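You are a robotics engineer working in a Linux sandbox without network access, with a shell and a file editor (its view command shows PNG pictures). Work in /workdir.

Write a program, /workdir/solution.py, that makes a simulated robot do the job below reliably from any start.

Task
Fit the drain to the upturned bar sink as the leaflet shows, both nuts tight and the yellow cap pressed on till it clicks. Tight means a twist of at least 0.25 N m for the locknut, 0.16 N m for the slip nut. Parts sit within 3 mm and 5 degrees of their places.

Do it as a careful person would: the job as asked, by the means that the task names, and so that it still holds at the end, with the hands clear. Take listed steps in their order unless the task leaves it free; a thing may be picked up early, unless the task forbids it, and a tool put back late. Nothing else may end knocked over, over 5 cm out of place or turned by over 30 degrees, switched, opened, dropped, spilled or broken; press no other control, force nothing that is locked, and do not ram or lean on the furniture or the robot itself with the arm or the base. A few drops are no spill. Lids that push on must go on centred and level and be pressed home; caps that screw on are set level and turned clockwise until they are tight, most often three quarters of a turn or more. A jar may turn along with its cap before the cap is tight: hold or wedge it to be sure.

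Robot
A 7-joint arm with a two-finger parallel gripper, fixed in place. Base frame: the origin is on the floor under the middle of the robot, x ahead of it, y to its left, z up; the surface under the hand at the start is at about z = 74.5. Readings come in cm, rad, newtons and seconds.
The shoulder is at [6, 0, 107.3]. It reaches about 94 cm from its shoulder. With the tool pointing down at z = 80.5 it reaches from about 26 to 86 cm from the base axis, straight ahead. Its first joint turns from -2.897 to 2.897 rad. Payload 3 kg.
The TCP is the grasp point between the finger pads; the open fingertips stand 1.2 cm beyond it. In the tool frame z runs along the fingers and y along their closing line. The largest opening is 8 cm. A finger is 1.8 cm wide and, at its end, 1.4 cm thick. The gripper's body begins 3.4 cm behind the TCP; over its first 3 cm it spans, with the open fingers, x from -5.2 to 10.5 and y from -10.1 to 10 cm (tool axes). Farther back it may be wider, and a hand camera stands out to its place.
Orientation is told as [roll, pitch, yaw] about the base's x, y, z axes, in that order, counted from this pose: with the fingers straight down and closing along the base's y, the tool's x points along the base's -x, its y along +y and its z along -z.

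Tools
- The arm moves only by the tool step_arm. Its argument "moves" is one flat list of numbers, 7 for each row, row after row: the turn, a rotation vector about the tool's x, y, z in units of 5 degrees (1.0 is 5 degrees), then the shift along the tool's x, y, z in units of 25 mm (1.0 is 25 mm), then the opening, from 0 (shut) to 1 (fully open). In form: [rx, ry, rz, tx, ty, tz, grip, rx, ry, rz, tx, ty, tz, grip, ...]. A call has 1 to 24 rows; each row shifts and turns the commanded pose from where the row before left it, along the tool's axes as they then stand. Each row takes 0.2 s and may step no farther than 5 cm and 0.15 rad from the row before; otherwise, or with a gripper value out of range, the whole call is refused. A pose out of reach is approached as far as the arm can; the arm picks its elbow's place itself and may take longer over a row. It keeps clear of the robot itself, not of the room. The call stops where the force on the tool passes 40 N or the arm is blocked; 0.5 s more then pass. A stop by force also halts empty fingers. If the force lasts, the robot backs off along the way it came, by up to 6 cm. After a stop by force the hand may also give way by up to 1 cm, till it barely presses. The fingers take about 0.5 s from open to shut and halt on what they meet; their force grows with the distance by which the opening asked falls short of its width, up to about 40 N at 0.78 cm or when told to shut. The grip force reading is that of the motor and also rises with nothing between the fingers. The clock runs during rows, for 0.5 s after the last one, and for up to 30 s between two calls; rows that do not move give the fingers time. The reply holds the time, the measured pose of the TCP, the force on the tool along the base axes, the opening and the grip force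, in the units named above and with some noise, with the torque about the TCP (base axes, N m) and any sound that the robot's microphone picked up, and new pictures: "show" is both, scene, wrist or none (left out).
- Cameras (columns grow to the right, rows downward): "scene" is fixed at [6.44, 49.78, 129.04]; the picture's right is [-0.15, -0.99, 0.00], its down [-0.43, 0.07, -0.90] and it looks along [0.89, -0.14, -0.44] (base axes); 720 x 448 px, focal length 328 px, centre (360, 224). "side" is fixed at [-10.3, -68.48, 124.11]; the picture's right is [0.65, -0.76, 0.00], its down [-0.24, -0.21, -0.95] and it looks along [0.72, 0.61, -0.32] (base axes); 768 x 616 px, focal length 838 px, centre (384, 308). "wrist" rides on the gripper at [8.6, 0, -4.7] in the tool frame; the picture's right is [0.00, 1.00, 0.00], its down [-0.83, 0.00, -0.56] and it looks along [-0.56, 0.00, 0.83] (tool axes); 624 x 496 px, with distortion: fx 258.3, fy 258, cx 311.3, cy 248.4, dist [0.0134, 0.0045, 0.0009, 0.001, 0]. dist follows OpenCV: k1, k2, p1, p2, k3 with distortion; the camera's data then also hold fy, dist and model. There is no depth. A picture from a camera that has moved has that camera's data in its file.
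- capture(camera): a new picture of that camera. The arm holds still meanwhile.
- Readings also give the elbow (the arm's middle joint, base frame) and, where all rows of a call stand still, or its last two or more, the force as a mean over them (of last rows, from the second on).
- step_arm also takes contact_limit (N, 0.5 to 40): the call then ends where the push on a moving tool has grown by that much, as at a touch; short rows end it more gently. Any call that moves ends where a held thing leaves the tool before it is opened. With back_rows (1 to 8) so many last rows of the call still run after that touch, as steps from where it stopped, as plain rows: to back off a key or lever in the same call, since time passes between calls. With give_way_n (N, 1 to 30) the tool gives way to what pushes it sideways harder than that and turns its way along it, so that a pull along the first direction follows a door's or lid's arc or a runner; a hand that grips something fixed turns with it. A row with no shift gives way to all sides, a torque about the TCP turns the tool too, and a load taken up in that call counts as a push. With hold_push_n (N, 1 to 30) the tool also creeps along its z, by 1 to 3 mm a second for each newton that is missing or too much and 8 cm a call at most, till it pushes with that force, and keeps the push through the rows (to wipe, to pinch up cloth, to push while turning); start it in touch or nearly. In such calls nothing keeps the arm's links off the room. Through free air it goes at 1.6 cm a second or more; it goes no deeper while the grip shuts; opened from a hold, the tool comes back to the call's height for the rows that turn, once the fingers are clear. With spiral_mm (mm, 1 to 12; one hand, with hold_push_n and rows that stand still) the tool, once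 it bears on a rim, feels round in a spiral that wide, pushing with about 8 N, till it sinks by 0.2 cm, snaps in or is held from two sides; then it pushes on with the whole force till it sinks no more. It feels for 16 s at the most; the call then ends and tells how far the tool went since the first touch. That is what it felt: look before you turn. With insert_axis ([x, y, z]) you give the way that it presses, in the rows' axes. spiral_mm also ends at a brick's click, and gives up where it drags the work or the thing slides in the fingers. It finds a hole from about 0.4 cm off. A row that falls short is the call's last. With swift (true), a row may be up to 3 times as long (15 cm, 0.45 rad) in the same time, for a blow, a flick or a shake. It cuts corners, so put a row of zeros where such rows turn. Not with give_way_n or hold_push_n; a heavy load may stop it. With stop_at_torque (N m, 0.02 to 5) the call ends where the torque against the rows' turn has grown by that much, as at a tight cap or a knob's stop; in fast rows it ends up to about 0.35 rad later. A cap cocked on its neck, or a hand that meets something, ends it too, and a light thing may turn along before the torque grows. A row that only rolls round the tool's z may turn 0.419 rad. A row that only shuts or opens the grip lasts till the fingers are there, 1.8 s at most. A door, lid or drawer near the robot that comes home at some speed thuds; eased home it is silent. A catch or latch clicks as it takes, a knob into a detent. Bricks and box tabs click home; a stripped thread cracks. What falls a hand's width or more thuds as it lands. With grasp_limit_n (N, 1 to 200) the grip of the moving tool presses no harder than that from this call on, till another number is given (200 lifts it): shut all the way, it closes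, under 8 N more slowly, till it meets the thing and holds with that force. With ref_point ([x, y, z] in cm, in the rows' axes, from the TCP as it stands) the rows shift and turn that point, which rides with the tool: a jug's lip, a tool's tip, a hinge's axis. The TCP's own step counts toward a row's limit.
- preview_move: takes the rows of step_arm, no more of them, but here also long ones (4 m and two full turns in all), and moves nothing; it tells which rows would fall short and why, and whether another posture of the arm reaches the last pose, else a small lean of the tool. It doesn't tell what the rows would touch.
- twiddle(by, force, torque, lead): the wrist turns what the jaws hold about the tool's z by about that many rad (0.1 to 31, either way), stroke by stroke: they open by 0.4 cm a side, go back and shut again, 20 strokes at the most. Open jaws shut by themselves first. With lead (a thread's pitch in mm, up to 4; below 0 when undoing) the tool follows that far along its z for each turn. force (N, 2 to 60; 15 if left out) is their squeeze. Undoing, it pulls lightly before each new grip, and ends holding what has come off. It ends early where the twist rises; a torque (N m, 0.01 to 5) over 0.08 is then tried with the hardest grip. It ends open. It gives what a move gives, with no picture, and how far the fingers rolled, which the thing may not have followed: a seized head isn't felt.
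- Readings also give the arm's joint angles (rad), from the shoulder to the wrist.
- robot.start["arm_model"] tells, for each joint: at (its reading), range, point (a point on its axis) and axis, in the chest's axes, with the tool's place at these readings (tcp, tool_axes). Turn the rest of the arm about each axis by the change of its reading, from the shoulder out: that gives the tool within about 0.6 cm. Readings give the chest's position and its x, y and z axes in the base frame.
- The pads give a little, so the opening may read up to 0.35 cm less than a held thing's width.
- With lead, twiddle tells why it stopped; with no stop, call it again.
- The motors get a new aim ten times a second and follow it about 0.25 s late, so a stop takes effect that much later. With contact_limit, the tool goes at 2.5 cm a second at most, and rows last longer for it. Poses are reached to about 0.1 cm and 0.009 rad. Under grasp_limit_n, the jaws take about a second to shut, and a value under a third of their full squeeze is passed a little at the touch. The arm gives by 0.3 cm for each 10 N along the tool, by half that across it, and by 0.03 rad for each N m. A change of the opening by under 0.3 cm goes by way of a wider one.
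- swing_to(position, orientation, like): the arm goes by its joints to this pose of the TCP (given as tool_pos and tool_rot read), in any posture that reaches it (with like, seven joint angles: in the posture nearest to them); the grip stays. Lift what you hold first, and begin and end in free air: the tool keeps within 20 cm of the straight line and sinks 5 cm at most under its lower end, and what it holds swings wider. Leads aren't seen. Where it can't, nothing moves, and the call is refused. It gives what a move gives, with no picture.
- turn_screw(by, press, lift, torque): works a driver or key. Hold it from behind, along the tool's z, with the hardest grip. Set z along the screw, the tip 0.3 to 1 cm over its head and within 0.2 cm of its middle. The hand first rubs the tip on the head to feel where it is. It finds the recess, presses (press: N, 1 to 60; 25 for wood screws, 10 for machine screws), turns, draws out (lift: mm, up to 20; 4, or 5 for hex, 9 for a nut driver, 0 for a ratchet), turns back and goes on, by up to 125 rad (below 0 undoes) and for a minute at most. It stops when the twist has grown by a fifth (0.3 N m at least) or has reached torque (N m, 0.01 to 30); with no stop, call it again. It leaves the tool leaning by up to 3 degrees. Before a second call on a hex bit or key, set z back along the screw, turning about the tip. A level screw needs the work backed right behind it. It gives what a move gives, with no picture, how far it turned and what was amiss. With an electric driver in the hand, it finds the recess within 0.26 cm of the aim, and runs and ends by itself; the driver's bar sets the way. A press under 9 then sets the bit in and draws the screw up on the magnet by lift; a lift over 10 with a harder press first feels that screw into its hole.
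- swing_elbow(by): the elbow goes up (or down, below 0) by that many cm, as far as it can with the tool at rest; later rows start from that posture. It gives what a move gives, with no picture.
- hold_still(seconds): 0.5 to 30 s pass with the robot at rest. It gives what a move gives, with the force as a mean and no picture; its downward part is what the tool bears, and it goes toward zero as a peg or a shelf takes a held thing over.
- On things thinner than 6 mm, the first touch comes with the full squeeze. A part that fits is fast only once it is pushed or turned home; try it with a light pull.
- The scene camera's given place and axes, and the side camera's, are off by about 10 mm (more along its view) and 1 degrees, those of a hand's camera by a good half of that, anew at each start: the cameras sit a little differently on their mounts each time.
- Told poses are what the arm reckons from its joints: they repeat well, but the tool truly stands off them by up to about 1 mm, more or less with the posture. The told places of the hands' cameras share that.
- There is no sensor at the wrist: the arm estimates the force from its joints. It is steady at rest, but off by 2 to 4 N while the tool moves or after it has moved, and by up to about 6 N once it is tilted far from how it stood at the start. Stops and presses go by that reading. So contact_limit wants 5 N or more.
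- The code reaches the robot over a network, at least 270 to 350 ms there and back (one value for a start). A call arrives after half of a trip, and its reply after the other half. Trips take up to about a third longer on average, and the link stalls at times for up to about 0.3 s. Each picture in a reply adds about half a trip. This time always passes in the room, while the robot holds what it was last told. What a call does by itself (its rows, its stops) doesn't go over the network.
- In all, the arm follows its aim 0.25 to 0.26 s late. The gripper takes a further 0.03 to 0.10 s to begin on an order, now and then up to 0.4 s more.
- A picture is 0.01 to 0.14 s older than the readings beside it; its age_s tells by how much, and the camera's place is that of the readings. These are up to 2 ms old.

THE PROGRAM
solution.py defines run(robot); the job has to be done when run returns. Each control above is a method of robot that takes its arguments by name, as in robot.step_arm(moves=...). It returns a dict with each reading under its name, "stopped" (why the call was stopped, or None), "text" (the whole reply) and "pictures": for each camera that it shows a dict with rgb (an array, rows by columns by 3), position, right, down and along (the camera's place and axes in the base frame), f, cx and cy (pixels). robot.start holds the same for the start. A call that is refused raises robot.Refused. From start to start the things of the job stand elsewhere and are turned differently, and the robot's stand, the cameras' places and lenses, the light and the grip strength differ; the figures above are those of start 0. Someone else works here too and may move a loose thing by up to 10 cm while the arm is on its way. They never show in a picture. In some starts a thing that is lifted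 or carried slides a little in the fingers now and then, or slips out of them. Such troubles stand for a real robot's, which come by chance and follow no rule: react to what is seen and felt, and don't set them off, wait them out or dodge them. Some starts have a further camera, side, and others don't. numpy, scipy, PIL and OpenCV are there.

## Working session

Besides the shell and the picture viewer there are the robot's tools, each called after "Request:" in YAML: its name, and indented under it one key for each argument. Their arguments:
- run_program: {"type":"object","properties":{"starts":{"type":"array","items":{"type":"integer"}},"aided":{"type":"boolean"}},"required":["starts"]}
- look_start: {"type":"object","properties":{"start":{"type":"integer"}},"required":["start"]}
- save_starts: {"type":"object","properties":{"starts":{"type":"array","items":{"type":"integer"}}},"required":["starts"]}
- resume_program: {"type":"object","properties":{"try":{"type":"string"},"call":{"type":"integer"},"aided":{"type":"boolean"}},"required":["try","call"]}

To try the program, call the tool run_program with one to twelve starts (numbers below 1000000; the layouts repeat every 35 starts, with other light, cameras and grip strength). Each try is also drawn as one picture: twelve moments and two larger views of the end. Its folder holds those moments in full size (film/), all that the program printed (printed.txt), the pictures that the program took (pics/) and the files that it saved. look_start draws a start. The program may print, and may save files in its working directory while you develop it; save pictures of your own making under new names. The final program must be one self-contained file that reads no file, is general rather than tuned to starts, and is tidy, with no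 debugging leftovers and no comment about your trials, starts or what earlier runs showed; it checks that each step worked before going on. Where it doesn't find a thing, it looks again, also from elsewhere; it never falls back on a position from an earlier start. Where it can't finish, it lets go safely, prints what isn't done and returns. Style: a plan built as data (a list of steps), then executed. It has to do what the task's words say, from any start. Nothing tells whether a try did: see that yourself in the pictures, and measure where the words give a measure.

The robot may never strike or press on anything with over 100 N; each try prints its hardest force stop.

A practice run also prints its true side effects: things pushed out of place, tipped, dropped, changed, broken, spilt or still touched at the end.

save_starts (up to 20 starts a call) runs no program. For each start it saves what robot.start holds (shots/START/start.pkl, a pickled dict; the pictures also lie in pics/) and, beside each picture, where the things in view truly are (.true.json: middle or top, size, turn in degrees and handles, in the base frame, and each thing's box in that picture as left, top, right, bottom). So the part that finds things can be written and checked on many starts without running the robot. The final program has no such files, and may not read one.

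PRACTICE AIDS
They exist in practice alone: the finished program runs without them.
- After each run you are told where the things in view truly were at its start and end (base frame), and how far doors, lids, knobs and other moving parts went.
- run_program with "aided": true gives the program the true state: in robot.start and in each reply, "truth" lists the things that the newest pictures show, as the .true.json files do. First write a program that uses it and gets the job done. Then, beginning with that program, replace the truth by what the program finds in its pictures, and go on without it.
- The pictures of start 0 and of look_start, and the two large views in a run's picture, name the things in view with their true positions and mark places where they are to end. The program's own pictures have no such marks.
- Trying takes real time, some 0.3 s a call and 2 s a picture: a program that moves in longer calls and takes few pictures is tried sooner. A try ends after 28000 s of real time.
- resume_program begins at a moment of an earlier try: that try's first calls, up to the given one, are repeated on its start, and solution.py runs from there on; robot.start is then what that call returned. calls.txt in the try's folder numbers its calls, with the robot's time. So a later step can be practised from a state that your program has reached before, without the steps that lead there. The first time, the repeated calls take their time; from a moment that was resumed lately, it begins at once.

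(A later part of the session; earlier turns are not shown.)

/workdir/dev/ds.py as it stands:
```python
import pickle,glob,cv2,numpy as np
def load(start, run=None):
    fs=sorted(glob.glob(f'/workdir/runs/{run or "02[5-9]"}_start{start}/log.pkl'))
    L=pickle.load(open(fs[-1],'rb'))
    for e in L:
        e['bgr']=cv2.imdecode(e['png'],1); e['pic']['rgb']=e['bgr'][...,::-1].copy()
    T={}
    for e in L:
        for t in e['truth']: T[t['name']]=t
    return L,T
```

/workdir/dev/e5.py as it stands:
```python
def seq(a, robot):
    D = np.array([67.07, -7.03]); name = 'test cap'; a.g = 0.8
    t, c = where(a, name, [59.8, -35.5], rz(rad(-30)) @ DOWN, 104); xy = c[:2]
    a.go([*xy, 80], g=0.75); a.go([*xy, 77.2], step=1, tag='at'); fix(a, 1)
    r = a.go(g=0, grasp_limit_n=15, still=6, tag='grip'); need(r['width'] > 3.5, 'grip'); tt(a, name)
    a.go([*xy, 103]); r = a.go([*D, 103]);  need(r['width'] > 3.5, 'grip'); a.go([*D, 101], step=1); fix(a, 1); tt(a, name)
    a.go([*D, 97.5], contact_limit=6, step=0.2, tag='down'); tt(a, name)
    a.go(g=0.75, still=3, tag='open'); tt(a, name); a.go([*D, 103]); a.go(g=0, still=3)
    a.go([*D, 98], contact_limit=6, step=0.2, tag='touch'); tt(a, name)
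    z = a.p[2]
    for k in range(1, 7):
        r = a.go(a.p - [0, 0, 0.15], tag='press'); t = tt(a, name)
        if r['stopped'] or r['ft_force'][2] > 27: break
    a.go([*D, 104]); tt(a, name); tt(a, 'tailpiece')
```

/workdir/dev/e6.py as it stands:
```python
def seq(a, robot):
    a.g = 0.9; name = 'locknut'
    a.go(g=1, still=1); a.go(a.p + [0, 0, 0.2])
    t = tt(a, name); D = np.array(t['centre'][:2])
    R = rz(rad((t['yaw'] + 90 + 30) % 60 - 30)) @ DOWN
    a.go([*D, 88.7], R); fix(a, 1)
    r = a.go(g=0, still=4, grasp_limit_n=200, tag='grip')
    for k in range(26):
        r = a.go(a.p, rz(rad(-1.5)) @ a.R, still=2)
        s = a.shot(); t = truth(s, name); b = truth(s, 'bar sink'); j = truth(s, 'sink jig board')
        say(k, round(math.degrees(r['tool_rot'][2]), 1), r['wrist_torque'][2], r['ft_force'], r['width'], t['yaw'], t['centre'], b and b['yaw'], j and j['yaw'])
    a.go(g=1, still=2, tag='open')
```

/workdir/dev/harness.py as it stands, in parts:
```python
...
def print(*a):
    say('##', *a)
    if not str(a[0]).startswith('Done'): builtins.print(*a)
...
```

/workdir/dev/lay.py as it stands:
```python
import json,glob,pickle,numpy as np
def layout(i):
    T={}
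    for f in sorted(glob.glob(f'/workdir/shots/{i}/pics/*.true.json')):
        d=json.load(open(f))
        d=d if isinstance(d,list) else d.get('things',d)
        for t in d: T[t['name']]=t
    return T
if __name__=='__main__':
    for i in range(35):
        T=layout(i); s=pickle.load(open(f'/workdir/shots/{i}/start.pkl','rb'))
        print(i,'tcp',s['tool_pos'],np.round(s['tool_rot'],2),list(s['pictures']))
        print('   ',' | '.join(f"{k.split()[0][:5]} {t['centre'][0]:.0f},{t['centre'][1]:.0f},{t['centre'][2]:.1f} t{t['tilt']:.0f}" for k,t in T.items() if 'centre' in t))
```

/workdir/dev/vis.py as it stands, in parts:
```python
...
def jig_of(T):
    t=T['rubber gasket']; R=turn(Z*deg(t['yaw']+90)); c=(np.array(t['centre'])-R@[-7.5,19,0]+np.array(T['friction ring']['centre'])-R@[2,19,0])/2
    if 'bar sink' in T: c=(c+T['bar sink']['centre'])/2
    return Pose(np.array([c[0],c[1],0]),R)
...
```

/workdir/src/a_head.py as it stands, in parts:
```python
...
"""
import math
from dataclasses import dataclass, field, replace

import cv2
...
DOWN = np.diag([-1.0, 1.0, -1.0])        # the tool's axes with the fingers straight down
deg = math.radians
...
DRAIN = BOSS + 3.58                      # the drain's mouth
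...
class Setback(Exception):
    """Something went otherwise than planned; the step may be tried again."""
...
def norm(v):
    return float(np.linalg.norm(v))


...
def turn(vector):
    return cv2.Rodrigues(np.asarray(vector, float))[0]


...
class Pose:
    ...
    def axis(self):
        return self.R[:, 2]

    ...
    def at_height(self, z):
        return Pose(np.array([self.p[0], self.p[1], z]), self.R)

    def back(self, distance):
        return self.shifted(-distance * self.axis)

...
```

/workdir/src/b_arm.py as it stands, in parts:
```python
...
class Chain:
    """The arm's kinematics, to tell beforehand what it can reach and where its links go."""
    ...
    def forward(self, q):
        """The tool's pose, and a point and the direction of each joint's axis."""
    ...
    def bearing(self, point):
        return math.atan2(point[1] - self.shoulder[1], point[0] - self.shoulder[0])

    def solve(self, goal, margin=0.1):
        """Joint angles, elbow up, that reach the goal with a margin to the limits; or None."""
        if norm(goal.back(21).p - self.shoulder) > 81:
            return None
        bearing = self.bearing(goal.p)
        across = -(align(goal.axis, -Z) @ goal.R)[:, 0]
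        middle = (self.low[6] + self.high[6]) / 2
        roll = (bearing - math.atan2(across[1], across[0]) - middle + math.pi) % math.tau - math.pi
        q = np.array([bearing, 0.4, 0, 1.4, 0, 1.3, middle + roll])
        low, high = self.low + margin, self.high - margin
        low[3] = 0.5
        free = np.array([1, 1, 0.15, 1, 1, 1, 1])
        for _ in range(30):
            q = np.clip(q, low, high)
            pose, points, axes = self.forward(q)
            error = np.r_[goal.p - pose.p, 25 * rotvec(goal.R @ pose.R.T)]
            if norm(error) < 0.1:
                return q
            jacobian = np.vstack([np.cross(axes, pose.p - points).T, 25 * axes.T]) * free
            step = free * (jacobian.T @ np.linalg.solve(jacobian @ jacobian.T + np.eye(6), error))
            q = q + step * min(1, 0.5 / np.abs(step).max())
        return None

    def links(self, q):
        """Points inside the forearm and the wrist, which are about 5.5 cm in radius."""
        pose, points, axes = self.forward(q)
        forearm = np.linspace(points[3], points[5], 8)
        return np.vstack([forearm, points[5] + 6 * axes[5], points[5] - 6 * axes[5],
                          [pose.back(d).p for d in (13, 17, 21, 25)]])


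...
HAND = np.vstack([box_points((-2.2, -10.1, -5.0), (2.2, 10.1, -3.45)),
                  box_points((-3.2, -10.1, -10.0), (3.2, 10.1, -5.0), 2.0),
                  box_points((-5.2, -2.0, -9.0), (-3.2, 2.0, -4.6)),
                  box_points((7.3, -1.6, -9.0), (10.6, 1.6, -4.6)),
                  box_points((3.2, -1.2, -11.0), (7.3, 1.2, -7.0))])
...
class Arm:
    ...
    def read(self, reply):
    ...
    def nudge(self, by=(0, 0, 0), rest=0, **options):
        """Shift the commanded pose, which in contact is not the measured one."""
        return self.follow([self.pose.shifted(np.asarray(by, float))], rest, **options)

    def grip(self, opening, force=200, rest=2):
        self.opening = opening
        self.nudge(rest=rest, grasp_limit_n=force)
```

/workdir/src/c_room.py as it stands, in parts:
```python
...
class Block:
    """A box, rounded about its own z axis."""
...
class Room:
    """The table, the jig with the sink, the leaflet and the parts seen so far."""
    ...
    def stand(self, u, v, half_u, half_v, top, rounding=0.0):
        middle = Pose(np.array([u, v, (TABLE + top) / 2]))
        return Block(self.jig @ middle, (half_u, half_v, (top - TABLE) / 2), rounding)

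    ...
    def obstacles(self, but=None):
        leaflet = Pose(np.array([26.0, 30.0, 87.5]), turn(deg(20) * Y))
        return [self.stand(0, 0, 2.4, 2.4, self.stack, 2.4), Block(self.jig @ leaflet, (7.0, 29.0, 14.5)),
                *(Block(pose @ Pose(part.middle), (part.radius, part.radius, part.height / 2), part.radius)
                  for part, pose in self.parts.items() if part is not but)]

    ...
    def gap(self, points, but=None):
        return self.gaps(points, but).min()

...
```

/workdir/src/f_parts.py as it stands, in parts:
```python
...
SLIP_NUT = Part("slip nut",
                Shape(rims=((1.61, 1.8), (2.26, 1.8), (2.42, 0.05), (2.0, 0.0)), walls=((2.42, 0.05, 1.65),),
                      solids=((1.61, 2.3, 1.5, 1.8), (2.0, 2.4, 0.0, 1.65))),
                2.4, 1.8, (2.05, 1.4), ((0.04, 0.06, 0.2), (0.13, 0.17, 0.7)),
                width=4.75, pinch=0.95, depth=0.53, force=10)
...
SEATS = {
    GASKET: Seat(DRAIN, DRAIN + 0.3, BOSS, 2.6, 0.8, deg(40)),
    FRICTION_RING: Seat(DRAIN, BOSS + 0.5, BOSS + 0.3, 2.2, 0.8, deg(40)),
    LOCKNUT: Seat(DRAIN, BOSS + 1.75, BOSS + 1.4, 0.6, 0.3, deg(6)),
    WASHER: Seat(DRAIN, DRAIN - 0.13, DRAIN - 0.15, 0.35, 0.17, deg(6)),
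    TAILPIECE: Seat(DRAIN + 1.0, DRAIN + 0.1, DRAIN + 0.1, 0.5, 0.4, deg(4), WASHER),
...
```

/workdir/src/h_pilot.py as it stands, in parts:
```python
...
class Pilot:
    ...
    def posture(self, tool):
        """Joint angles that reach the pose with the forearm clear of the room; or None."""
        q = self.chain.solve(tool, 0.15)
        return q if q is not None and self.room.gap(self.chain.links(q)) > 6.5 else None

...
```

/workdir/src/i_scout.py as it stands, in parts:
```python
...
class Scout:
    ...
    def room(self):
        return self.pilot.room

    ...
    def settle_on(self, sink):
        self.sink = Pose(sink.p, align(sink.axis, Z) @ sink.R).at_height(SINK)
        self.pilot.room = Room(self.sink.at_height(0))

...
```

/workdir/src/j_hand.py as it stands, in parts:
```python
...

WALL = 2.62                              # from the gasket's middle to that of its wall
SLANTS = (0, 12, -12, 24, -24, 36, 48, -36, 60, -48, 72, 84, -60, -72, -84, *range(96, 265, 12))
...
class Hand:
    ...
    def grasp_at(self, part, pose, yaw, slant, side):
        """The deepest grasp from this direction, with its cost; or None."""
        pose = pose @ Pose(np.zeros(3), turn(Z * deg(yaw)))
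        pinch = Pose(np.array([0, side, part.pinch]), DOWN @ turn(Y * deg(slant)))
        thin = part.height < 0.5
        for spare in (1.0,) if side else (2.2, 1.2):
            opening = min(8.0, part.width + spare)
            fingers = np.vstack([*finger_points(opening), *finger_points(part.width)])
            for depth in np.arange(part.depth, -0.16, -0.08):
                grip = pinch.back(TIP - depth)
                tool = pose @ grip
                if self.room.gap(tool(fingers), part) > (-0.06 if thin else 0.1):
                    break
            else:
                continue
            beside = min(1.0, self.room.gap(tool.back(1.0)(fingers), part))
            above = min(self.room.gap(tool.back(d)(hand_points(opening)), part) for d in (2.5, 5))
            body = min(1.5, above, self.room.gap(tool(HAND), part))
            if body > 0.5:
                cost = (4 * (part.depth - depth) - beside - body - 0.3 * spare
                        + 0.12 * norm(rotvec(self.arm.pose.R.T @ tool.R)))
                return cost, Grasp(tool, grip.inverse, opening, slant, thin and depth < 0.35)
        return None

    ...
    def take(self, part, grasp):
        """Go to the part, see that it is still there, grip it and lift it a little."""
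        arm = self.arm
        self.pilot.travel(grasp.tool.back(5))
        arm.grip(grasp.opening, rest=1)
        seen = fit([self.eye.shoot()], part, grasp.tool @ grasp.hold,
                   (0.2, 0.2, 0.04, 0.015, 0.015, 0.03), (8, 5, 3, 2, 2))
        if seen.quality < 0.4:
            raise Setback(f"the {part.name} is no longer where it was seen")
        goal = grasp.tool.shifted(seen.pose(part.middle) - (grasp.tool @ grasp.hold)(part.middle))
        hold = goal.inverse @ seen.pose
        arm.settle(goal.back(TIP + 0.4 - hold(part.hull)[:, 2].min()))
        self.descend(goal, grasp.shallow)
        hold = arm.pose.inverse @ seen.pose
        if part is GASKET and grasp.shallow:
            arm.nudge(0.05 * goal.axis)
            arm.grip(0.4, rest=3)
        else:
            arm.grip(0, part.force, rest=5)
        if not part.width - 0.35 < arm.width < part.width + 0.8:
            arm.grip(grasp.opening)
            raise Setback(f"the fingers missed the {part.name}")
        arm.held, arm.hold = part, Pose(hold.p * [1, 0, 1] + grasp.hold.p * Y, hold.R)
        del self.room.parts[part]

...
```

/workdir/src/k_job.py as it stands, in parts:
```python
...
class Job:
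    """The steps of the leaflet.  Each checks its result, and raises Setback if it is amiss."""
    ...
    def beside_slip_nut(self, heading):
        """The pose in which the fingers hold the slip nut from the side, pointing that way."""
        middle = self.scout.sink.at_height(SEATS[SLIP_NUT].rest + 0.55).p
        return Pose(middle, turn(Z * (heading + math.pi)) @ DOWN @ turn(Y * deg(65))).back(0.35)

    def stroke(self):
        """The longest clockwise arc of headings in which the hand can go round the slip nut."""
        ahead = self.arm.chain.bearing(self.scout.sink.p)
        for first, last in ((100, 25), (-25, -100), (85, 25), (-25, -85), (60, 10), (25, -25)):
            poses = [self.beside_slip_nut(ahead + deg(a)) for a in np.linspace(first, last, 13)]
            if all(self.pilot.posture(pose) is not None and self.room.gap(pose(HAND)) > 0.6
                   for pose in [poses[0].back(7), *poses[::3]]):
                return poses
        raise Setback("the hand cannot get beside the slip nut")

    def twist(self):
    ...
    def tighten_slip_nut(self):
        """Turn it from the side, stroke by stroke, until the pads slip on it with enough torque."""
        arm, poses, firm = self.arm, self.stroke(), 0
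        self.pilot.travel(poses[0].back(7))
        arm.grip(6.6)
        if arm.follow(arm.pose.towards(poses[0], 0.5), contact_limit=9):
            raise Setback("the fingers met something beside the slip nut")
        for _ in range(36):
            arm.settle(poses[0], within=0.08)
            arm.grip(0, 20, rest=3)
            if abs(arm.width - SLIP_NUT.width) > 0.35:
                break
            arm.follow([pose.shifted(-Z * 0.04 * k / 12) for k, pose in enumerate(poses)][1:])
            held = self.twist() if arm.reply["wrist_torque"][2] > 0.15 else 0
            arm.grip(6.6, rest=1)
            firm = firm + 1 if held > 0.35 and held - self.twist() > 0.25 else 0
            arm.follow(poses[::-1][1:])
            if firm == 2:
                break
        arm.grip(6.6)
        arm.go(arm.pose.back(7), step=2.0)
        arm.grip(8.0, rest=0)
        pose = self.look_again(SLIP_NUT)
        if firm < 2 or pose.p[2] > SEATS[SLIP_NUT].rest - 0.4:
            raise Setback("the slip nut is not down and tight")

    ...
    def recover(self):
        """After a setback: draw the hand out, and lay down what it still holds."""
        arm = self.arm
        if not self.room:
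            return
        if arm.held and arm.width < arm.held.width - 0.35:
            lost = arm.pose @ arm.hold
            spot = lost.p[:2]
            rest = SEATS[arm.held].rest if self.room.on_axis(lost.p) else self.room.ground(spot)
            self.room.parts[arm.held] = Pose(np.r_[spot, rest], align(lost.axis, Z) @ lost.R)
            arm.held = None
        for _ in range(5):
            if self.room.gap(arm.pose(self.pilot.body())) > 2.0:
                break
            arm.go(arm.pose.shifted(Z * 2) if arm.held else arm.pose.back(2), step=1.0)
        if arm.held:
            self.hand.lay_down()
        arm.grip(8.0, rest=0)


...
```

```bash
cd /workdir; cat > /tmp/s.py <<'E'
exec(open('/workdir/dev/vis.py').read())
from lay import layout
for i in [0,3,5,7,11]:
    st=pickle.load(open(f'shots/{i}/start.pkl','rb')); ch=Chain(st); T=layout(i)
    if 'bar sink' not in T or 'rubber gasket' not in T or 'friction ring' not in T: continue
    jig=jig_of(T); room=Room(jig); room.stack=98.7
    ahead=ch.bearing(jig.p); print(i,jig.p.round(1),'r',norm(jig.p[:2]-ch.shoulder[:2]),'ahead',math.degrees(ahead),'jig yaw',math.degrees(math.atan2(jig.R[1,0],jig.R[0,0])), ch.shoulder)
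    for a in range(-120,121,15):
        h=ahead+deg(a)
        tool=Pose(jig.at_height(SEATS[SLIP_NUT].rest+.55).p, turn(Z*(h+math.pi))@DOWN@turn(Y*deg(65))).back(.35)
        tool2=Pose(jig.at_height(SEATS[SLIP_NUT].rest+.55).p, turn(Z*(h))@DOWN@turn(Y*deg(-65))).back(.35)
        s=''
        for t in (tool,tool2):
            q=ch.solve(t,.15)
            s+=f" | z {t.axis.round(2)} x {t.R[:,0].round(2)} hand {room.gap(t(HAND)):.2f} "+('none' if q is None else f"links {room.gap(ch.links(q)):.1f} q {q.round(1)}")
        if i in (0,3): print(a,s)
print(ch.low,ch.high)
E
python3 /tmp/s.py; grep -n "def side\|def beside\|25" dev/e5.py dev/e6.py | head -20
```

```text
3 [52.3 49.5  0. ] r 67.7807658065926 ahead 46.88614466458621 jig yaw 45.0 [  5.99   0.   107.3 ]
-120  | z [ 0.26 -0.87 -0.42] x [ 0.12 -0.4   0.91] hand 0.20 none | z [ 0.26 -0.87 -0.42] x [-0.12  0.4  -0.91] hand -3.33 none
-105  | z [ 0.48 -0.77 -0.42] x [ 0.22 -0.36  0.91] hand 0.20 links 9.7 q [ 1.1  1.  -0.   1.1 -0.9  1.7 -0.8] | z [ 0.48 -0.77 -0.42] x [-0.22  0.36 -0.91] hand -2.34 none
-90  | z [ 0.66 -0.62 -0.42] x [ 0.31 -0.29  0.91] hand 0.20 links 9.7 q [ 1.1  0.8 -0.   1.5 -1.1  1.5 -0.8] | z [ 0.66 -0.62 -0.42] x [-0.31  0.29 -0.91] hand -2.16 none
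-75  | z [ 0.8  -0.43 -0.42] x [ 0.37 -0.2   0.91] hand 0.20 links 9.7 q [ 1.1  0.7 -0.   1.7 -1.3  1.2 -0.8] | z [ 0.8  -0.43 -0.42] x [-0.37  0.2  -0.91] hand -2.49 none
-60  | z [ 0.88 -0.21 -0.42] x [ 0.41 -0.1   0.91] hand 0.20 links 9.7 q [ 1.   0.6 -0.   1.9 -1.5  1.  -0.8] | z [ 0.88 -0.21 -0.42] x [-0.41  0.1  -0.91] hand -3.33 none
-45  | z [ 0.91  0.03 -0.42] x [0.42 0.01 0.91] hand 0.20 links 9.7 q [ 1.   0.5 -0.   2.  -1.8  0.8 -0.7] | z [ 0.91  0.03 -0.42] x [-0.42 -0.01 -0.91] hand -3.33 none
-30  | z [ 0.87  0.26 -0.42] x [0.4  0.12 0.91] hand 0.20 links 9.7 q [ 0.9  0.5 -0.   2.  -2.2  0.7 -0.6] | z [ 0.87  0.26 -0.42] x [-0.4  -0.12 -0.91] hand -3.33 none
-15  | z [ 0.77  0.48 -0.42] x [0.36 0.22 0.91] hand 0.20 none | z [ 0.77  0.48 -0.42] x [-0.36 -0.22 -0.91] hand -2.34 none
0  | z [ 0.62  0.66 -0.42] x [0.29 0.31 0.91] hand 0.20 none | z [ 0.62  0.66 -0.42] x [-0.29 -0.31 -0.91] hand -2.16 none
15  | z [ 0.43  0.8  -0.42] x [0.2  0.37 0.91] hand 0.20 none | z [ 0.43  0.8  -0.42] x [-0.2  -0.37 -0.91] hand -2.49 none
30  | z [ 0.21  0.88 -0.42] x [0.1  0.41 0.91] hand 0.20 none | z [ 0.21  0.88 -0.42] x [-0.1  -0.41 -0.91] hand -3.33 links 9.7 q [ 0.7  0.5  0.   2.   2.2  0.7 -2.6]
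45  | z [-0.03  0.91 -0.42] x [-0.01  0.42  0.91] hand 0.20 links 9.7 q [0.7 0.5 0.  2.  1.8 0.8 0.7] | z [-0.03  0.91 -0.42] x [ 0.01 -0.42 -0.91] hand -3.33 links 9.7 q [ 0.7  0.5  0.   2.   1.8  0.8 -2.4]
60  | z [-0.26  0.87 -0.42] x [-0.12  0.4   0.91] hand 0.20 links 9.7 q [0.6 0.6 0.  1.9 1.5 1.  0.8] | z [-0.26  0.87 -0.42] x [ 0.12 -0.4  -0.91] hand -3.33 links 9.7 q [ 0.6  0.6  0.   1.9  1.5  1.  -2.4]
75  | z [-0.48  0.77 -0.42] x [-0.22  0.36  0.91] hand 0.20 links 9.7 q [0.6 0.7 0.  1.7 1.3 1.2 0.8] | z [-0.48  0.77 -0.42] x [ 0.22 -0.36 -0.91] hand -2.34 links 9.7 q [ 0.6  0.7  0.   1.7  1.3  1.2 -2.3]
90  | z [-0.66  0.62 -0.42] x [-0.31  0.29  0.91] hand 0.20 links 9.7 q [0.5 0.8 0.  1.5 1.1 1.5 0.8] | z [-0.66  0.62 -0.42] x [ 0.31 -0.29 -0.91] hand -2.16 links 9.7 q [ 0.5  0.8  0.   1.5  1.1  1.5 -2.3]
105  | z [-0.8   0.43 -0.42] x [-0.37  0.2   0.91] hand 0.20 links 9.7 q [0.5 1.  0.  1.1 0.9 1.7 0.8] | z [-0.8   0.43 -0.42] x [ 0.37 -0.2  -0.91] hand -2.49 links 9.7 q [ 0.5  1.   0.   1.1  0.9  1.7 -2.3]
120  | z [-0.88  0.21 -0.42] x [-0.41  0.1   0.91] hand 0.20 none | z [-0.88  0.21 -0.42] x [ 0.41 -0.1  -0.91] hand -3.33 none
5 [72.  8.  0.] r 66.49541713531843 ahead 6.92729806620937 jig yaw 0.0 [ 5.9900e+00 -2.0000e-02  1.0729e+02]
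7 [55.9 53.   0. ] r 72.79184073442514 ahead 46.76182647638867 jig yaw 45.0 [  6.    0.  107.3]
[-2.86234 -1.72788 -2.86234  0.10472 -2.86234 -0.57596 -3.64774] [2.86234 1.72788 2.86234 3.03687 2.86234 3.12414 2.07694]
```

```bash
cd /workdir; cut -c1-200 runs/029_start0/out.txt | sed -n 10,60p; cut -c1-200 runs/029_start3/out.txt | sed -n 22,62p; sed -n 1,200p dev/e9.py | head -90
```

```text
[31] ## Done: find the parts
[31] ## Done: have the slip nut within reach
[31] ## Done: have the cap within reach
[36] inspect rubber gasket q 0.83 [59.46, 11.9, 76.63] tilt 0.7 ERR [-0.04, -0.1, 0.03] truetilt 0
[36] take rubber gasket [61.3, 13.77, 77.84] slant 0 shallow True open 1.6 tooltilt 1
[38]   . step_ [61.22, 13.86, 82.82] F [-1.3, 1.5, 1.4] Tz 0.15 w 1.6
[44] recheck q 0.72 [61.37, 13.76, 77.85]
[45]   . step_ [61.33, 13.72, 77.84] F [-2.4, 0.5, 2.2] Tz -0.04 w 1.6 TOUCH
[47]   . step_ [61.34, 13.63, 77.86] F [-2.3, 1.1, 0.8] Tz 0.17 w 1.17 stopped in row 1: the force on the tool passed its limit at 40 N (the readings are from after the stop); the c
[47] ## Setback (put the rubber gasket on): the arm was stopped: stopped in row 1: the force on the tool passed its limit at 40 N (the readings are from after the stop); the commanded pose is now the 
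[51]   . step_ [61.24, 13.76, 83.86] F [-1.6, 0.1, 0.2] Tz -0.22 w 7.96
[55] inspect rubber gasket q 0.79 [59.45, 11.64, 76.65] tilt 0.0 ERR [-0.05, -0.06, -0.05] truetilt 2
[55] take rubber gasket [57.18, 12.94, 77.79] slant 0 shallow True open 1.6 tooltilt 0
[57]   . step_ [57.23, 12.87, 82.79] F [-3.2, -0.2, 1.3] Tz -0.32 w 1.53
[63] recheck q 0.84 [57.1, 12.93, 77.79]
[64]   . step_ [57.05, 12.96, 77.83] F [-1.9, 0.9, 0.3] Tz 0.01 w 1.53 TOUCH
[66]   . step_ [57.08, 12.95, 77.83] F [-3.1, 0.2, 5.0] Tz -0.09 w 0.59
[69] let go rubber gasket foot [61.37, 15.31, 76.37]
[70]   . step_ [59.09, 16.62, 77.72] F [-2.5, -0.6, 1.8] Tz -0.01 w 1.59
[73]   . step_ [59.08, 16.61, 82.75] F [-2.1, 0.4, 0.8] Tz -0.02 w 8.0
[77] inspect rubber gasket q 0.88 [61.29, 15.2, 76.36] tilt 10.6 ERR [-0.11, -0.1, -0.04] truetilt 11
[77] take rubber gasket [59.08, 16.61, 77.0] slant 0 shallow False open 1.6 tooltilt 11
[79]   . step_ [59.56, 17.4, 81.85] F [-1.9, -0.5, 0.9] Tz -0.01 w 1.6
[83] recheck q 0.87 [59.08, 16.6, 77.0]
[85]   . step_ [59.07, 16.59, 77.04] F [-2.4, 1.0, 4.8] Tz 0.13 w 0.56
[88] hold q 0.85 [0.07, -2.62, 1.17] [-0.02, -0.09, -1.0] [61.18, 15.09, 79.97] tilt 13.0 ERR [-0.12, -0.11, -0.03] truetilt 13
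[90] hold q 0.88 [0.04, -2.63, 1.18] [-0.01, -0.09, -1.0] [66.87, -7.06, 93.1] tilt 0.3 ERR [-0.03, -0.06, -0.1] truetilt 0
[90] sink q 0.96 [66.94, -7.02, 85.99] [67.0, -7.0]
[90] aim q 0.96 [66.94, -7.03, 90.02]
[96]   . step_ [64.63, -5.63, 91.21] F [-2.5, -0.2, 4.0] Tz -0.01 w 0.55 TOUCH
[96] let go rubber gasket foot [66.98, -7.02, 90.28]
[97]   . step_ [64.64, -5.62, 91.21] F [-1.4, 0.0, 1.8] Tz 0.03 w 1.55
[100]   . step_ [64.17, -5.41, 96.14] F [-0.4, 1.6, -0.1] Tz -0.1 w 7.97
[104] sink q 0.71 [66.95, -7.03, 85.99] [67.0, -7.0]
[104] inspect rubber gasket q 0.70 [66.96, -6.98, 86.53] tilt 0.4 ERR [-0.04, -0.08, -0.07] truetilt 0
[104] ## Done: put the rubber gasket on
[104] ## Done: have the gasket lie flat
[108] inspect friction ring q 0.95 [68.96, 11.93, 76.5] tilt 0.2 ERR [-0.04, -0.07, -0.1] truetilt 0
[108] take friction ring [68.96, 11.94, 77.2] slant 0 shallow False open 8.0 tooltilt 0
[111]   . step_ [69.02, 11.91, 82.22] F [-2.0, 3.2, -0.7] Tz -0.03 w 7.97
[117] recheck q 0.94 [68.94, 11.97, 77.2]
[119]   . step_ [68.92, 11.96, 77.25] F [-1.7, -1.0, 2.4] Tz 0.03 w 5.75
[122] hold q 0.87 [0.07, -0.04, 0.83] [-0.0, 0.01, -1.0] [68.93, 11.91, 80.57] tilt 0.4 ERR [-0.07, 0.01, -0.03] truetilt 0
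[124] hold q 0.81 [0.1, -0.04, 0.81] [-0.01, 0.01, -1.0] [67.12, -7.05, 93.2] tilt 0.3 ERR [-0.08, 0.05, -0.0] truetilt 0
[124] sink q 0.90 [66.95, -7.03, 86.03] [67.0, -7.0]
[124] aim q 0.90 [66.95, -7.03, 90.06]
[127]   . step_ [67.03, -7.09, 88.01] F [-0.8, 0.0, 2.1] Tz -0.04 w 5.75 TOUCH
[127] let go friction ring foot [66.97, -7.01, 87.2]
[128]   . step_ [67.03, -7.09, 88.01] F [-0.8, 0.3, 1.7] Tz -0.06 w 7.55
[131]   . step_ [66.92, -7.08, 94.07] F [-1.2, 0.1, 0.0] Tz -0.07 w 8.0
[135] sink q 0.86 [66.93, -7.04, 85.99] [67.0, -7.0]
[52] ## Done: have the slip nut within reach
[52] ## Done: have the cap within reach
[56] inspect rubber gasket q 0.77 [33.58, 57.62, 76.58] tilt 0.7 ERR [-0.02, 0.02, -0.02] truetilt 0
[56] take rubber gasket [33.57, 60.24, 77.81] slant 0 shallow True open 1.6 tooltilt 1
[58]   . step_ [33.48, 60.21, 82.82] F [-0.1, -0.8, 1.5] Tz 0.01 w 1.57
[64] recheck q 0.68 [33.66, 60.27, 77.82]
[65]   . step_ [33.75, 60.33, 77.87] F [-1.1, -1.1, 1.0] Tz 0.03 w 1.57 TOUCH
[67]   . step_ [33.75, 60.34, 77.87] F [-0.6, -0.6, 3.4] Tz -0.04 w 0.59
[70] let go rubber gasket foot [29.68, 57.63, 76.45]
[71]   . step_ [29.77, 60.25, 77.89] F [-0.2, -1.1, 0.5] Tz 0.08 w 1.57
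[74]   . step_ [29.73, 60.24, 82.82] F [1.3, 1.4, 0.5] Tz 0.03 w 8.01
[78] inspect rubber gasket q 0.82 [29.87, 57.6, 76.32] tilt 11.0 ERR [0.07, 0.0, -0.08] truetilt 11
[78] take rubber gasket [30.42, 60.14, 77.07] slant 0 shallow False open 1.6 tooltilt 11
[80]   . step_ [29.49, 60.15, 82.0] F [-0.8, 0.0, 2.4] Tz -0.14 w 1.61
[83] recheck q 0.72 [30.42, 60.13, 77.08]
[85]   . step_ [30.35, 60.08, 77.14] F [0.1, -1.8, 2.4] Tz -0.12 w 0.59
[88] hold q 0.75 [-0.1, 2.56, 0.85] [0.01, 0.01, -1.0] [29.85, 57.58, 80.31] tilt 11.1 ERR [-0.05, -0.02, -0.09] truetilt 11
[90] hold q 0.74 [-0.11, 2.56, 0.86] [0.01, 0.01, -1.0] [52.49, 49.37, 93.17] tilt 0.6 ERR [-0.01, -0.03, -0.13] truetilt 1
[90] sink q 0.87 [52.34, 49.5, 86.02] [52.3, 49.5]
[90] aim q 0.87 [52.34, 49.5, 90.05]
[94]   . step_ [53.12, 51.98, 91.32] F [0.4, 0.4, 2.2] Tz 0.01 w 0.59 TOUCH
[94] let go rubber gasket foot [52.36, 49.53, 90.47]
[95]   . step_ [53.12, 51.98, 91.33] F [0.4, 0.2, 1.5] Tz 0.0 w 1.57
[98]   . step_ [53.05, 51.97, 96.29] F [-0.3, 0.5, -0.7] Tz -0.11 w 7.98
[102] sink q 0.90 [52.35, 49.45, 86.06] [52.3, 49.5]
[102] inspect rubber gasket q 0.70 [52.42, 49.47, 87.58] tilt 19.9 ERR [0.02, -0.03, -0.12] truetilt 20
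[102] ## Done: put the rubber gasket on
[104] sink q 0.93 [52.37, 49.51, 86.02] [52.3, 49.5]
[105]   . step_ [52.31, 49.46, 94.12] F [0.6, 0.6, 0.6] Tz 0.06 w 5.08
[113]   . step_ [52.41, 49.49, 88.31] F [0.0, 0.3, 0.7] Tz -0.11 w 7.98
[118] sink q 0.84 [52.32, 49.55, 86.01] [52.3, 49.5]
[118] inspect rubber gasket q 0.53 [52.26, 49.45, 86.48] tilt 4.6 ERR [0.06, 0.05, -0.12] truetilt 0
[120] sink q 0.92 [52.33, 49.51, 86.03] [52.3, 49.5]
[121]   . step_ [52.31, 49.55, 94.0] F [0.6, 0.2, 1.0] Tz -0.06 w 5.08
[129]   . step_ [52.38, 49.55, 88.22] F [0.5, -0.2, 0.2] Tz 0.09 w 7.98
[134] sink q 0.89 [52.34, 49.44, 86.05] [52.3, 49.5]
[134] inspect rubber gasket q 0.59 [52.25, 49.47, 86.55] tilt 0.1 ERR [0.05, 0.07, -0.05] truetilt 0
[134] ## Done: have the gasket lie flat
[138] inspect friction ring q 0.91 [40.32, 64.35, 76.51] tilt 0.6 ERR [0.02, -0.05, -0.09] truetilt 0
[138] take friction ring [40.32, 64.36, 77.21] slant 0 shallow False open 8.0 tooltilt 1
[141]   . step_ [40.43, 64.41, 82.23] F [0.9, -0.7, 1.5] Tz -0.1 w 7.98
import os
def rel(a, d, n=1, still=0, tag='', **kw):
    p, R = pose_of(a.r)
    rows = [0, 0, 0, *(R.T @ np.array(d, float) / n / 2.5), a.g] * n + [0, 0, 0, 0, 0, 0, a.g] * still
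    r = a.note(a.robot.step_arm(moves=[float(x) for x in rows], **kw), tag); a.p = pose_of(r)[0]
    return r
def seq(a, robot):
    k = int(os.getcwd().split('start')[-1]) // 35
    R = rz(rad(-90)) @ DOWN
    name, c0 = 'rubber gasket', np.array([59.5, 12]); c1 = np.array([62., 19.5])
    off = np.array([-2.62, 0])
    a.go([*a.p[:2], 110], R); t, c = where(a, name, c0, R); c = c[:2]; a.go(g=0.2)
    for i in range(8):
        v = (k + i) % 2
        if np.linalg.norm(c - c0) < 0.5 and t['tilt'] < 4:
            a.go([*c + off, 78.3], R)
            for j in range(3):
                r = rel(a, [0, 0, -0.9], 6, contact_limit=7)
                if r['tool_pos'][2] < 77.93: break
            rel(a, [0, 0, -0.05]); a.g = 0.045; r = rel(a, [0, 0, 0], 1, 3, grasp_limit_n=200)
            r = rel(a, [0, 0, 0.4], 2); r = rel(a, [0, 3.9, 0], 4); w = r['width']; r = rel(a, [0, 0, -0.5], 2)
            a.go(g=0.2, still=2); t = truth(a.shot(), name); say('RES hop', w, t['centre'], t['tilt'], t['foot_top_z'])
            c = np.array(t['centre'][:2])
        if t['tilt'] < 4 or np.linalg.norm(c - c0 - [0, 3.9]) > 1: return
        Rt = rx(rad(-11)) @ R
        a.go([*c + off, 77.6], Rt)
        r = a.go([*c + off, 76.6], step=0.2, contact_limit=7); rel(a, [0, 0, 0.05])
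        a.g = 0.04 if v else 0; r = rel(a, [0, 0, 0], 1, 5, grasp_limit_n=200 if v else 15)
        s = f"V{v} touch {r['tool_pos'][2]} w {r['width']} gf {r['grasp_force']}"
        r = rel(a, [0, 0, 1.5], 3); w = [r['width']]; a.go(R=R); t = truth(a.shot(), name); s += f" dz {t['centre'][2] - a.r['tool_pos'][2]:.2f} tilt {t['tilt']}"
        for p in [[*c1 + off, 90], [52, 22, 81], [64, 22, 82], [52, 22, 81], [*c0 + off, 80]]:
            if r['stopped']: break
            r = a.go(p); w.append(r['width'])
        ok = not r['stopped'] and w[-1] > 0.45
        t = truth(a.shot(), name); s += f" dz {t['centre'][2] - a.r['tool_pos'][2]:.2f} tilt {t['tilt']}"
        say('RES', 'ok' if ok else 'BAD', s, w)
        if not r['stopped']:
            a.go(a.p + [*(c0 - t['centre'][:2]), 0]); a.go([*a.p[:2], 77.95], step=0.5)
        a.go(g=0.2, still=3); a.go([*a.p[:2], 82])
        t = truth(a.shot(), name)
        if t is None: return
        c = np.array(t['centre'][:2]); say('RES back', t['centre'], t['tilt'])
```

```bash
cd /workdir; python3 - <<'E'
import re
def sub(f,a,b):
    s=open(f).read(); assert s.count(a)==1,(f,a,s.count(a)); open(f,'w').write(s.replace(a,b))
sub('src/c_room.py','''        return [self.stand(0, 0, 2.4, 2.4, self.stack, 2.4), Block(self.jig @ leaflet, (7.0, 29.0, 14.5)),
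''','''        return [self.stand(0, 0, 2.4, 2.4, min(self.stack, DRAIN + 1.0), 2.4),
                self.stand(0, 0, 1.9, 1.9, self.stack, 1.9), Block(self.jig @ leaflet, (7.0, 29.0, 14.5)),
''')
sub('src/k_job.py','''        """The longest clockwise arc of headings in which the hand can go round the slip nut."""
        ahead = self.arm.chain.bearing(self.scout.sink.p)
        for first, last in ((100, 25), (-25, -100), (85, 25), (-25, -85), (60, 10), (25, -25)):
            poses = [self.beside_slip_nut(ahead + deg(a)) for a in np.linspace(first, last, 13)]
            if all(self.pilot.posture(pose) is not None and self.room.gap(pose(HAND)) > 0.6
                   for pose in [poses[0].back(7), *poses[::3]]):
                return poses
        raise Setback("the hand cannot get beside the slip nut")
''','''        """The longest clockwise arc of poses in which the hand can go round the slip nut."""
        ahead, arcs = self.arm.chain.bearing(self.scout.sink.p), []
        for first in (100, -28):
            arcs.append([])
            for heading in range(first, first - 73, -6):
                pose = self.beside_slip_nut(ahead + deg(heading))
                if all(self.pilot.posture(pose.back(d)) is not None and self.room.gap(pose.back(d)(HAND)) > 0.4
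                       for d in (0, 7)):
                    arcs[-1].append(pose)
                else:
                    arcs.append([])
        arc = max(arcs, key=len)
        if len(arc) < 5:
            raise Setback("the hand cannot get beside the slip nut")
        return arc
''')
sub('src/k_job.py','''-Z * 0.04 * k / 12)''','''-Z * 0.0033 * k)''')
sub('src/k_job.py','''        if arm.held and arm.width < arm.held.width - 0.35:
''','''        with suppress(Setback):
            arm.nudge(rest=3)
        if arm.held and arm.width < arm.held.width - 0.35:
''')
sub('src/a_head.py','''import math
''','''import math
from contextlib import suppress
''')
sub('src/j_hand.py','''arm.grip(0.4, rest=3)''','''arm.grip(0.4, part.force, rest=4)''')
sub('src/j_hand.py','''for spare in (1.0,) if side''','''for spare in (0.8,) if side''')
sub('src/j_hand.py','''WALL = 2.62  ''','''WALL = 2.58  ''')
E
cat > /tmp/s.py <<'E'
exec(open('/workdir/dev/vis.py').read())
from lay import layout
class R: pass
for i in range(35):
    st=pickle.load(open(f'shots/{i}/start.pkl','rb')); T=layout(i)
    if 'bar sink' not in T : print(i,'-'); continue
    c=np.array(T['bar sink']['centre']); jy=0 if c[1]<25 else 45
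    if 'rubber gasket' in T: jy=T['rubber gasket']['yaw']+90
    r=R(); r.start=st; job=Job(r); job.scout.settle_on(Pose(c,turn(Z*deg(jy)))); job.room.stack=98.7
    arc=job.stroke(); ahead=job.arm.chain.bearing(c)
    az=lambda p: round(math.degrees(math.atan2(p.axis[1],p.axis[0])-ahead))
    print(i,c,jy,round(norm(c[:2]-[6,0])),len(arc),az(arc[0]),az(arc[-1]),end=' ; ')
E
python3 /tmp/s.py; dev/build
```

```text
0 -
1689 solution.pyTraceback (most recent call last):
  File "/tmp/s.py", line 10, in <module>
    arc=job.stroke(); ahead=job.arm.chain.bearing(c)
  File "/workdir/src/k_job.py", line 188, in stroke
    raise Setback("the hand cannot get beside the slip nut")
Setback: the hand cannot get beside the slip nut
```

```bash
cd /workdir; cat > /tmp/s.py <<'E'
exec(open('/workdir/dev/vis.py').read())
from lay import layout
class R: pass
for i in range(35):
    st=pickle.load(open(f'shots/{i}/start.pkl','rb')); T=layout(i)
    if 'bar sink' not in T : print(i,'-'); continue
    c=np.array(T['bar sink']['centre']); jy=0 if c[1]<25 else 45
    if 'rubber gasket' in T: jy=T['rubber gasket']['yaw']+90
    r=R(); r.start=st; job=Job(r); job.scout.settle_on(Pose(c,turn(Z*deg(jy)))); job.room.stack=98.7
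    ahead=job.arm.chain.bearing(c)
    s=''
    for a in range(112,-113,-6):
        p=job.beside_slip_nut(ahead+deg(a))
        ok=[job.arm.chain.solve(p.back(d),.15) is not None for d in (0,7)]
        s+='#' if all(ok) and all(job.pilot.posture(p.back(d)) is not None and job.room.gap(p.back(d)(HAND))>.4 for d in (0,7)) else 'g' if all(ok) else 'o' if ok[0] else '.'
        if a==4: s+='|'
    print(i,c,jy,round(norm(c[:2]-[6,0])),s, round(job.room.gap(p(HAND)),2))
E
python3 /tmp/s.py
```

```text
0 -
1 [52.3 49.5 82.9] 45.0 68 oggggggggggg.......|...gggggggggggggggo 0.24
2 [55.9 53.  82.9] 45.0 73 ..oggggggggg.......|...gggggggggggggo.. 0.24
3 [52.3 49.5 82.9] 45.0 68 oggggggggggg.......|...gggggggggggggggo 0.24
4 [67.   3.  82.9] 0.0 61 gggggggggggg.......|...gggggggggggggggg 0.24
5 [72.   8.  82.9] 0.0 66 oggggggggggg.......|...gggggggggggggggg 0.24
6 -
7 [55.9 53.  82.9] 45.0 73 ..oggggggggg.......|...gggggggggggggo.. 0.24
8 -
9 [55.9 46.  82.9] 45.0 68 oggggggggggg.......|...gggggggggggggggo 0.24
10 [55.9 46.  82.9] 45.0 68 oggggggggggg.......|...gggggggggggggggo 0.24
11 -
12 -
13 -
14 -
15 [67.  -7.  82.9] 0.0 61 gggggggggggg.......|...gggggggggggggggg 0.24
16 -
17 -
18 -
19 -
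20 [52.3 56.6 82.9] 45.0 73 ..oggggggggg.......|...gggggggggggggo.. 0.24
21 [62.  -7.  82.9] 0.0 56 gggggggggggg.......|...gggggggggggggggg 0.24
22 -
23 [67.  -7.  82.9] 0.0 61 gggggggggggg.......|...gggggggggggggggg 0.24
24 [52.3 56.6 82.9] 45.0 73 ..oggggggggg.......|...gggggggggggggo.. 0.24
25 [48.8 53.  82.9] 45.0 68 oggggggggggg.......|...gggggggggggggggo 0.24
26 -
27 [62.  -2.  82.9] 0.0 56 gggggggggggg.......|...gggggggggggggggg 0.24
28 [67.   8.  82.9] 0.0 62 gggggggggggg.......|...gggggggggggggggg 0.24
29 [ 62.  -12.   82.9] 0.0 57 gggggggggggg.......|...gggggggggggggggg 0.24
30 -
31 [62.   8.  82.9] 0.0 57 gggggggggggg.......|...gggggggggggggggg 0.24
32 [62.   3.  82.9] 0.0 56 gggggggggggg.......|...gggggggggggggggg 0.24
33 -
34 [62.   3.  82.9] 0.0 56 gggggggggggg.......|...gggggggggggggggg 0.24
```

```bash
cd /workdir; python3 - <<'E'
def sub(f,a,b):
    s=open(f).read(); assert s.count(a)==1,(f,a,s.count(a)); open(f,'w').write(s.replace(a,b))
sub('src/k_job.py','''turn(Y * deg(65))).back(0.35)''','''turn(Y * deg(70))).back(0.5)''')
sub('src/b_arm.py','''        q = np.array([bearing, 0.4, 0, 1.4, 0, 1.3, middle + roll])
''','''        leaning = turn(-Z * bearing) @ goal.axis
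        wrist = math.atan2(leaning[1], -0.6 * leaning[2] - 0.8 * leaning[0]) if abs(leaning[1]) > 0.25 else 0
        q = np.array([bearing, 0.4, 0, 1.4, wrist, 1.3, middle + roll + 0.8 * wrist])
''')
E
python3 /tmp/s.py | grep -v " -$"
```

```text
1 [52.3 49.5 82.9] 45.0 68 oo##########.o###..|...###############o 0.48
2 [55.9 53.  82.9] 45.0 73 ..o#########.o###..|...#############o.. 0.48
3 [52.3 49.5 82.9] 45.0 68 oo##########.o###..|...###############o 0.48
4 [67.   3.  82.9] 0.0 61 ############.o###..|...################ 0.48
5 [72.   8.  82.9] 0.0 66 o###########.o###..|...###############o 0.48
7 [55.9 53.  82.9] 45.0 73 ..o#########.o###..|...#############o.. 0.48
9 [55.9 46.  82.9] 45.0 68 oo##########.o###..|...###############o 0.48
10 [55.9 46.  82.9] 45.0 68 oo##########.o###..|...###############o 0.48
15 [67.  -7.  82.9] 0.0 61 ############.o###..|...################ 0.48
20 [52.3 56.6 82.9] 45.0 73 ..o#########.o###..|...#############o.. 0.48
21 [62.  -7.  82.9] 0.0 56 ############.o###..|...################ 0.48
23 [67.  -7.  82.9] 0.0 61 ############.o###..|...################ 0.48
24 [52.3 56.6 82.9] 45.0 73 ..o#########.o###..|...#############o.. 0.48
25 [48.8 53.  82.9] 45.0 68 oo##########.o###..|...###############o 0.48
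27 [62.  -2.  82.9] 0.0 56 ############.o###..|...################ 0.48
28 [67.   8.  82.9] 0.0 62 ############.o###..|...################ 0.48
29 [ 62.  -12.   82.9] 0.0 57 ############.o###..|...################ 0.48
31 [62.   8.  82.9] 0.0 57 ############.o###..|...################ 0.48
32 [62.   3.  82.9] 0.0 56 ############.o###..|...################ 0.48
34 [62.   3.  82.9] 0.0 56 ############.o###..|...################ 0.48
```

```bash
cd /workdir; cp src/b_arm.py /tmp/b_old.py; python3 - <<'E'
s=open('src/b_arm.py').read()
a=s.index("        bearing = self.bearing(goal.p)\n"); b=s.index("        low, high = self.low + margin")
s=s[:a]+'''        q = np.array([self.bearing(goal.back(15).p), 0.5, 0, 1.6, 0, 1.3, (self.low[6] + self.high[6]) / 2])
        for joint, column in ((4, 2), (5, 2), (6, 0)):
            pose, _, axes = self.forward(q)
            have, want = np.cross(axes[joint], pose.R[:, column]), np.cross(axes[joint], goal.R[:, column])
            q[joint] += math.atan2(np.cross(have, want) @ axes[joint], have @ want)
'''+s[b:]
open('src/b_arm.py','w').write(s)
E
python3 /tmp/s.py | grep -v " -$" | head -8
cat > /tmp/t.py <<'E'
exec(open('/workdir/dev/vis.py').read())
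st=pickle.load(open('shots/0/start.pkl','rb')); new=Chain(st)
exec(open('/tmp/b_old.py').read()); old=Chain(st)
r=np.random.default_rng(0); c=np.zeros((2,2),int); d=[]
t=[0,0]
for k in range(1500):
    p=turn(Z*r.uniform(-.5,1.3))@[r.uniform(30,88),0,r.uniform(76,110)]
    R=turn(Z*r.uniform(0,6.28))@turn(Y*r.uniform(0,1.1)*r.uniform())@turn(Z*r.uniform(0,6.28))@DOWN
    t0=time.time();a=old.solve(Pose(p,R),.15);t1=time.time();b=new.solve(Pose(p,R),.15);t[0]+=t1-t0;t[1]+=time.time()-t1
    c[int(a is not None),int(b is not None)]+=1
    if a is not None and b is not None: d.append(abs(a-b).max())
print(c,np.percentile(d,[50,90,99,100]),t)
E
python3 /tmp/t.py
```

```text
1 [52.3 49.5 82.9] 45.0 68 oo###############..|..################o 0.48
2 [55.9 53.  82.9] 45.0 73 ..o##############..|..##############o.. 0.48
3 [52.3 49.5 82.9] 45.0 68 oo###############..|..################o 0.48
4 [67.   3.  82.9] 0.0 61 #################..|...################ 0.48
5 [72.   8.  82.9] 0.0 66 o################..|..################o 0.48
7 [55.9 53.  82.9] 45.0 73 ..o##############..|..##############o.. 0.48
9 [55.9 46.  82.9] 45.0 68 oo###############..|..################o 0.48
10 [55.9 46.  82.9] 45.0 68 oo###############..|..################o 0.48
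[[ 449   17]
 [   1 1033]] [1.60977380e-03 6.64974596e-03 7.22889611e-02 3.64548654e+00] [3.3111751079559326, 3.6245901584625244]
```

```bash
cd /workdir; python3 - <<'E'
def sub(f,a,b):
    s=open(f).read(); assert s.count(a)==1,(f,a,s.count(a)); open(f,'w').write(s.replace(a,b))
sub('src/k_job.py','(100, -28)','(100, -22)')
sub('src/k_job.py','first - 73','first - 79')
sub('src/k_job.py','(HAND)) > 0.4\n','(HAND)) > 0.2\n')
E
cat > dev/sub.py <<'E'
def sub(f,a,b):
    f='/workdir/src/'+f; s=open(f).read(); assert s.count(a)==1,(f,a,s.count(a)); open(f,'w').write(s.replace(a,b))
E
dev/build
```

```text
1689 solution.py
```

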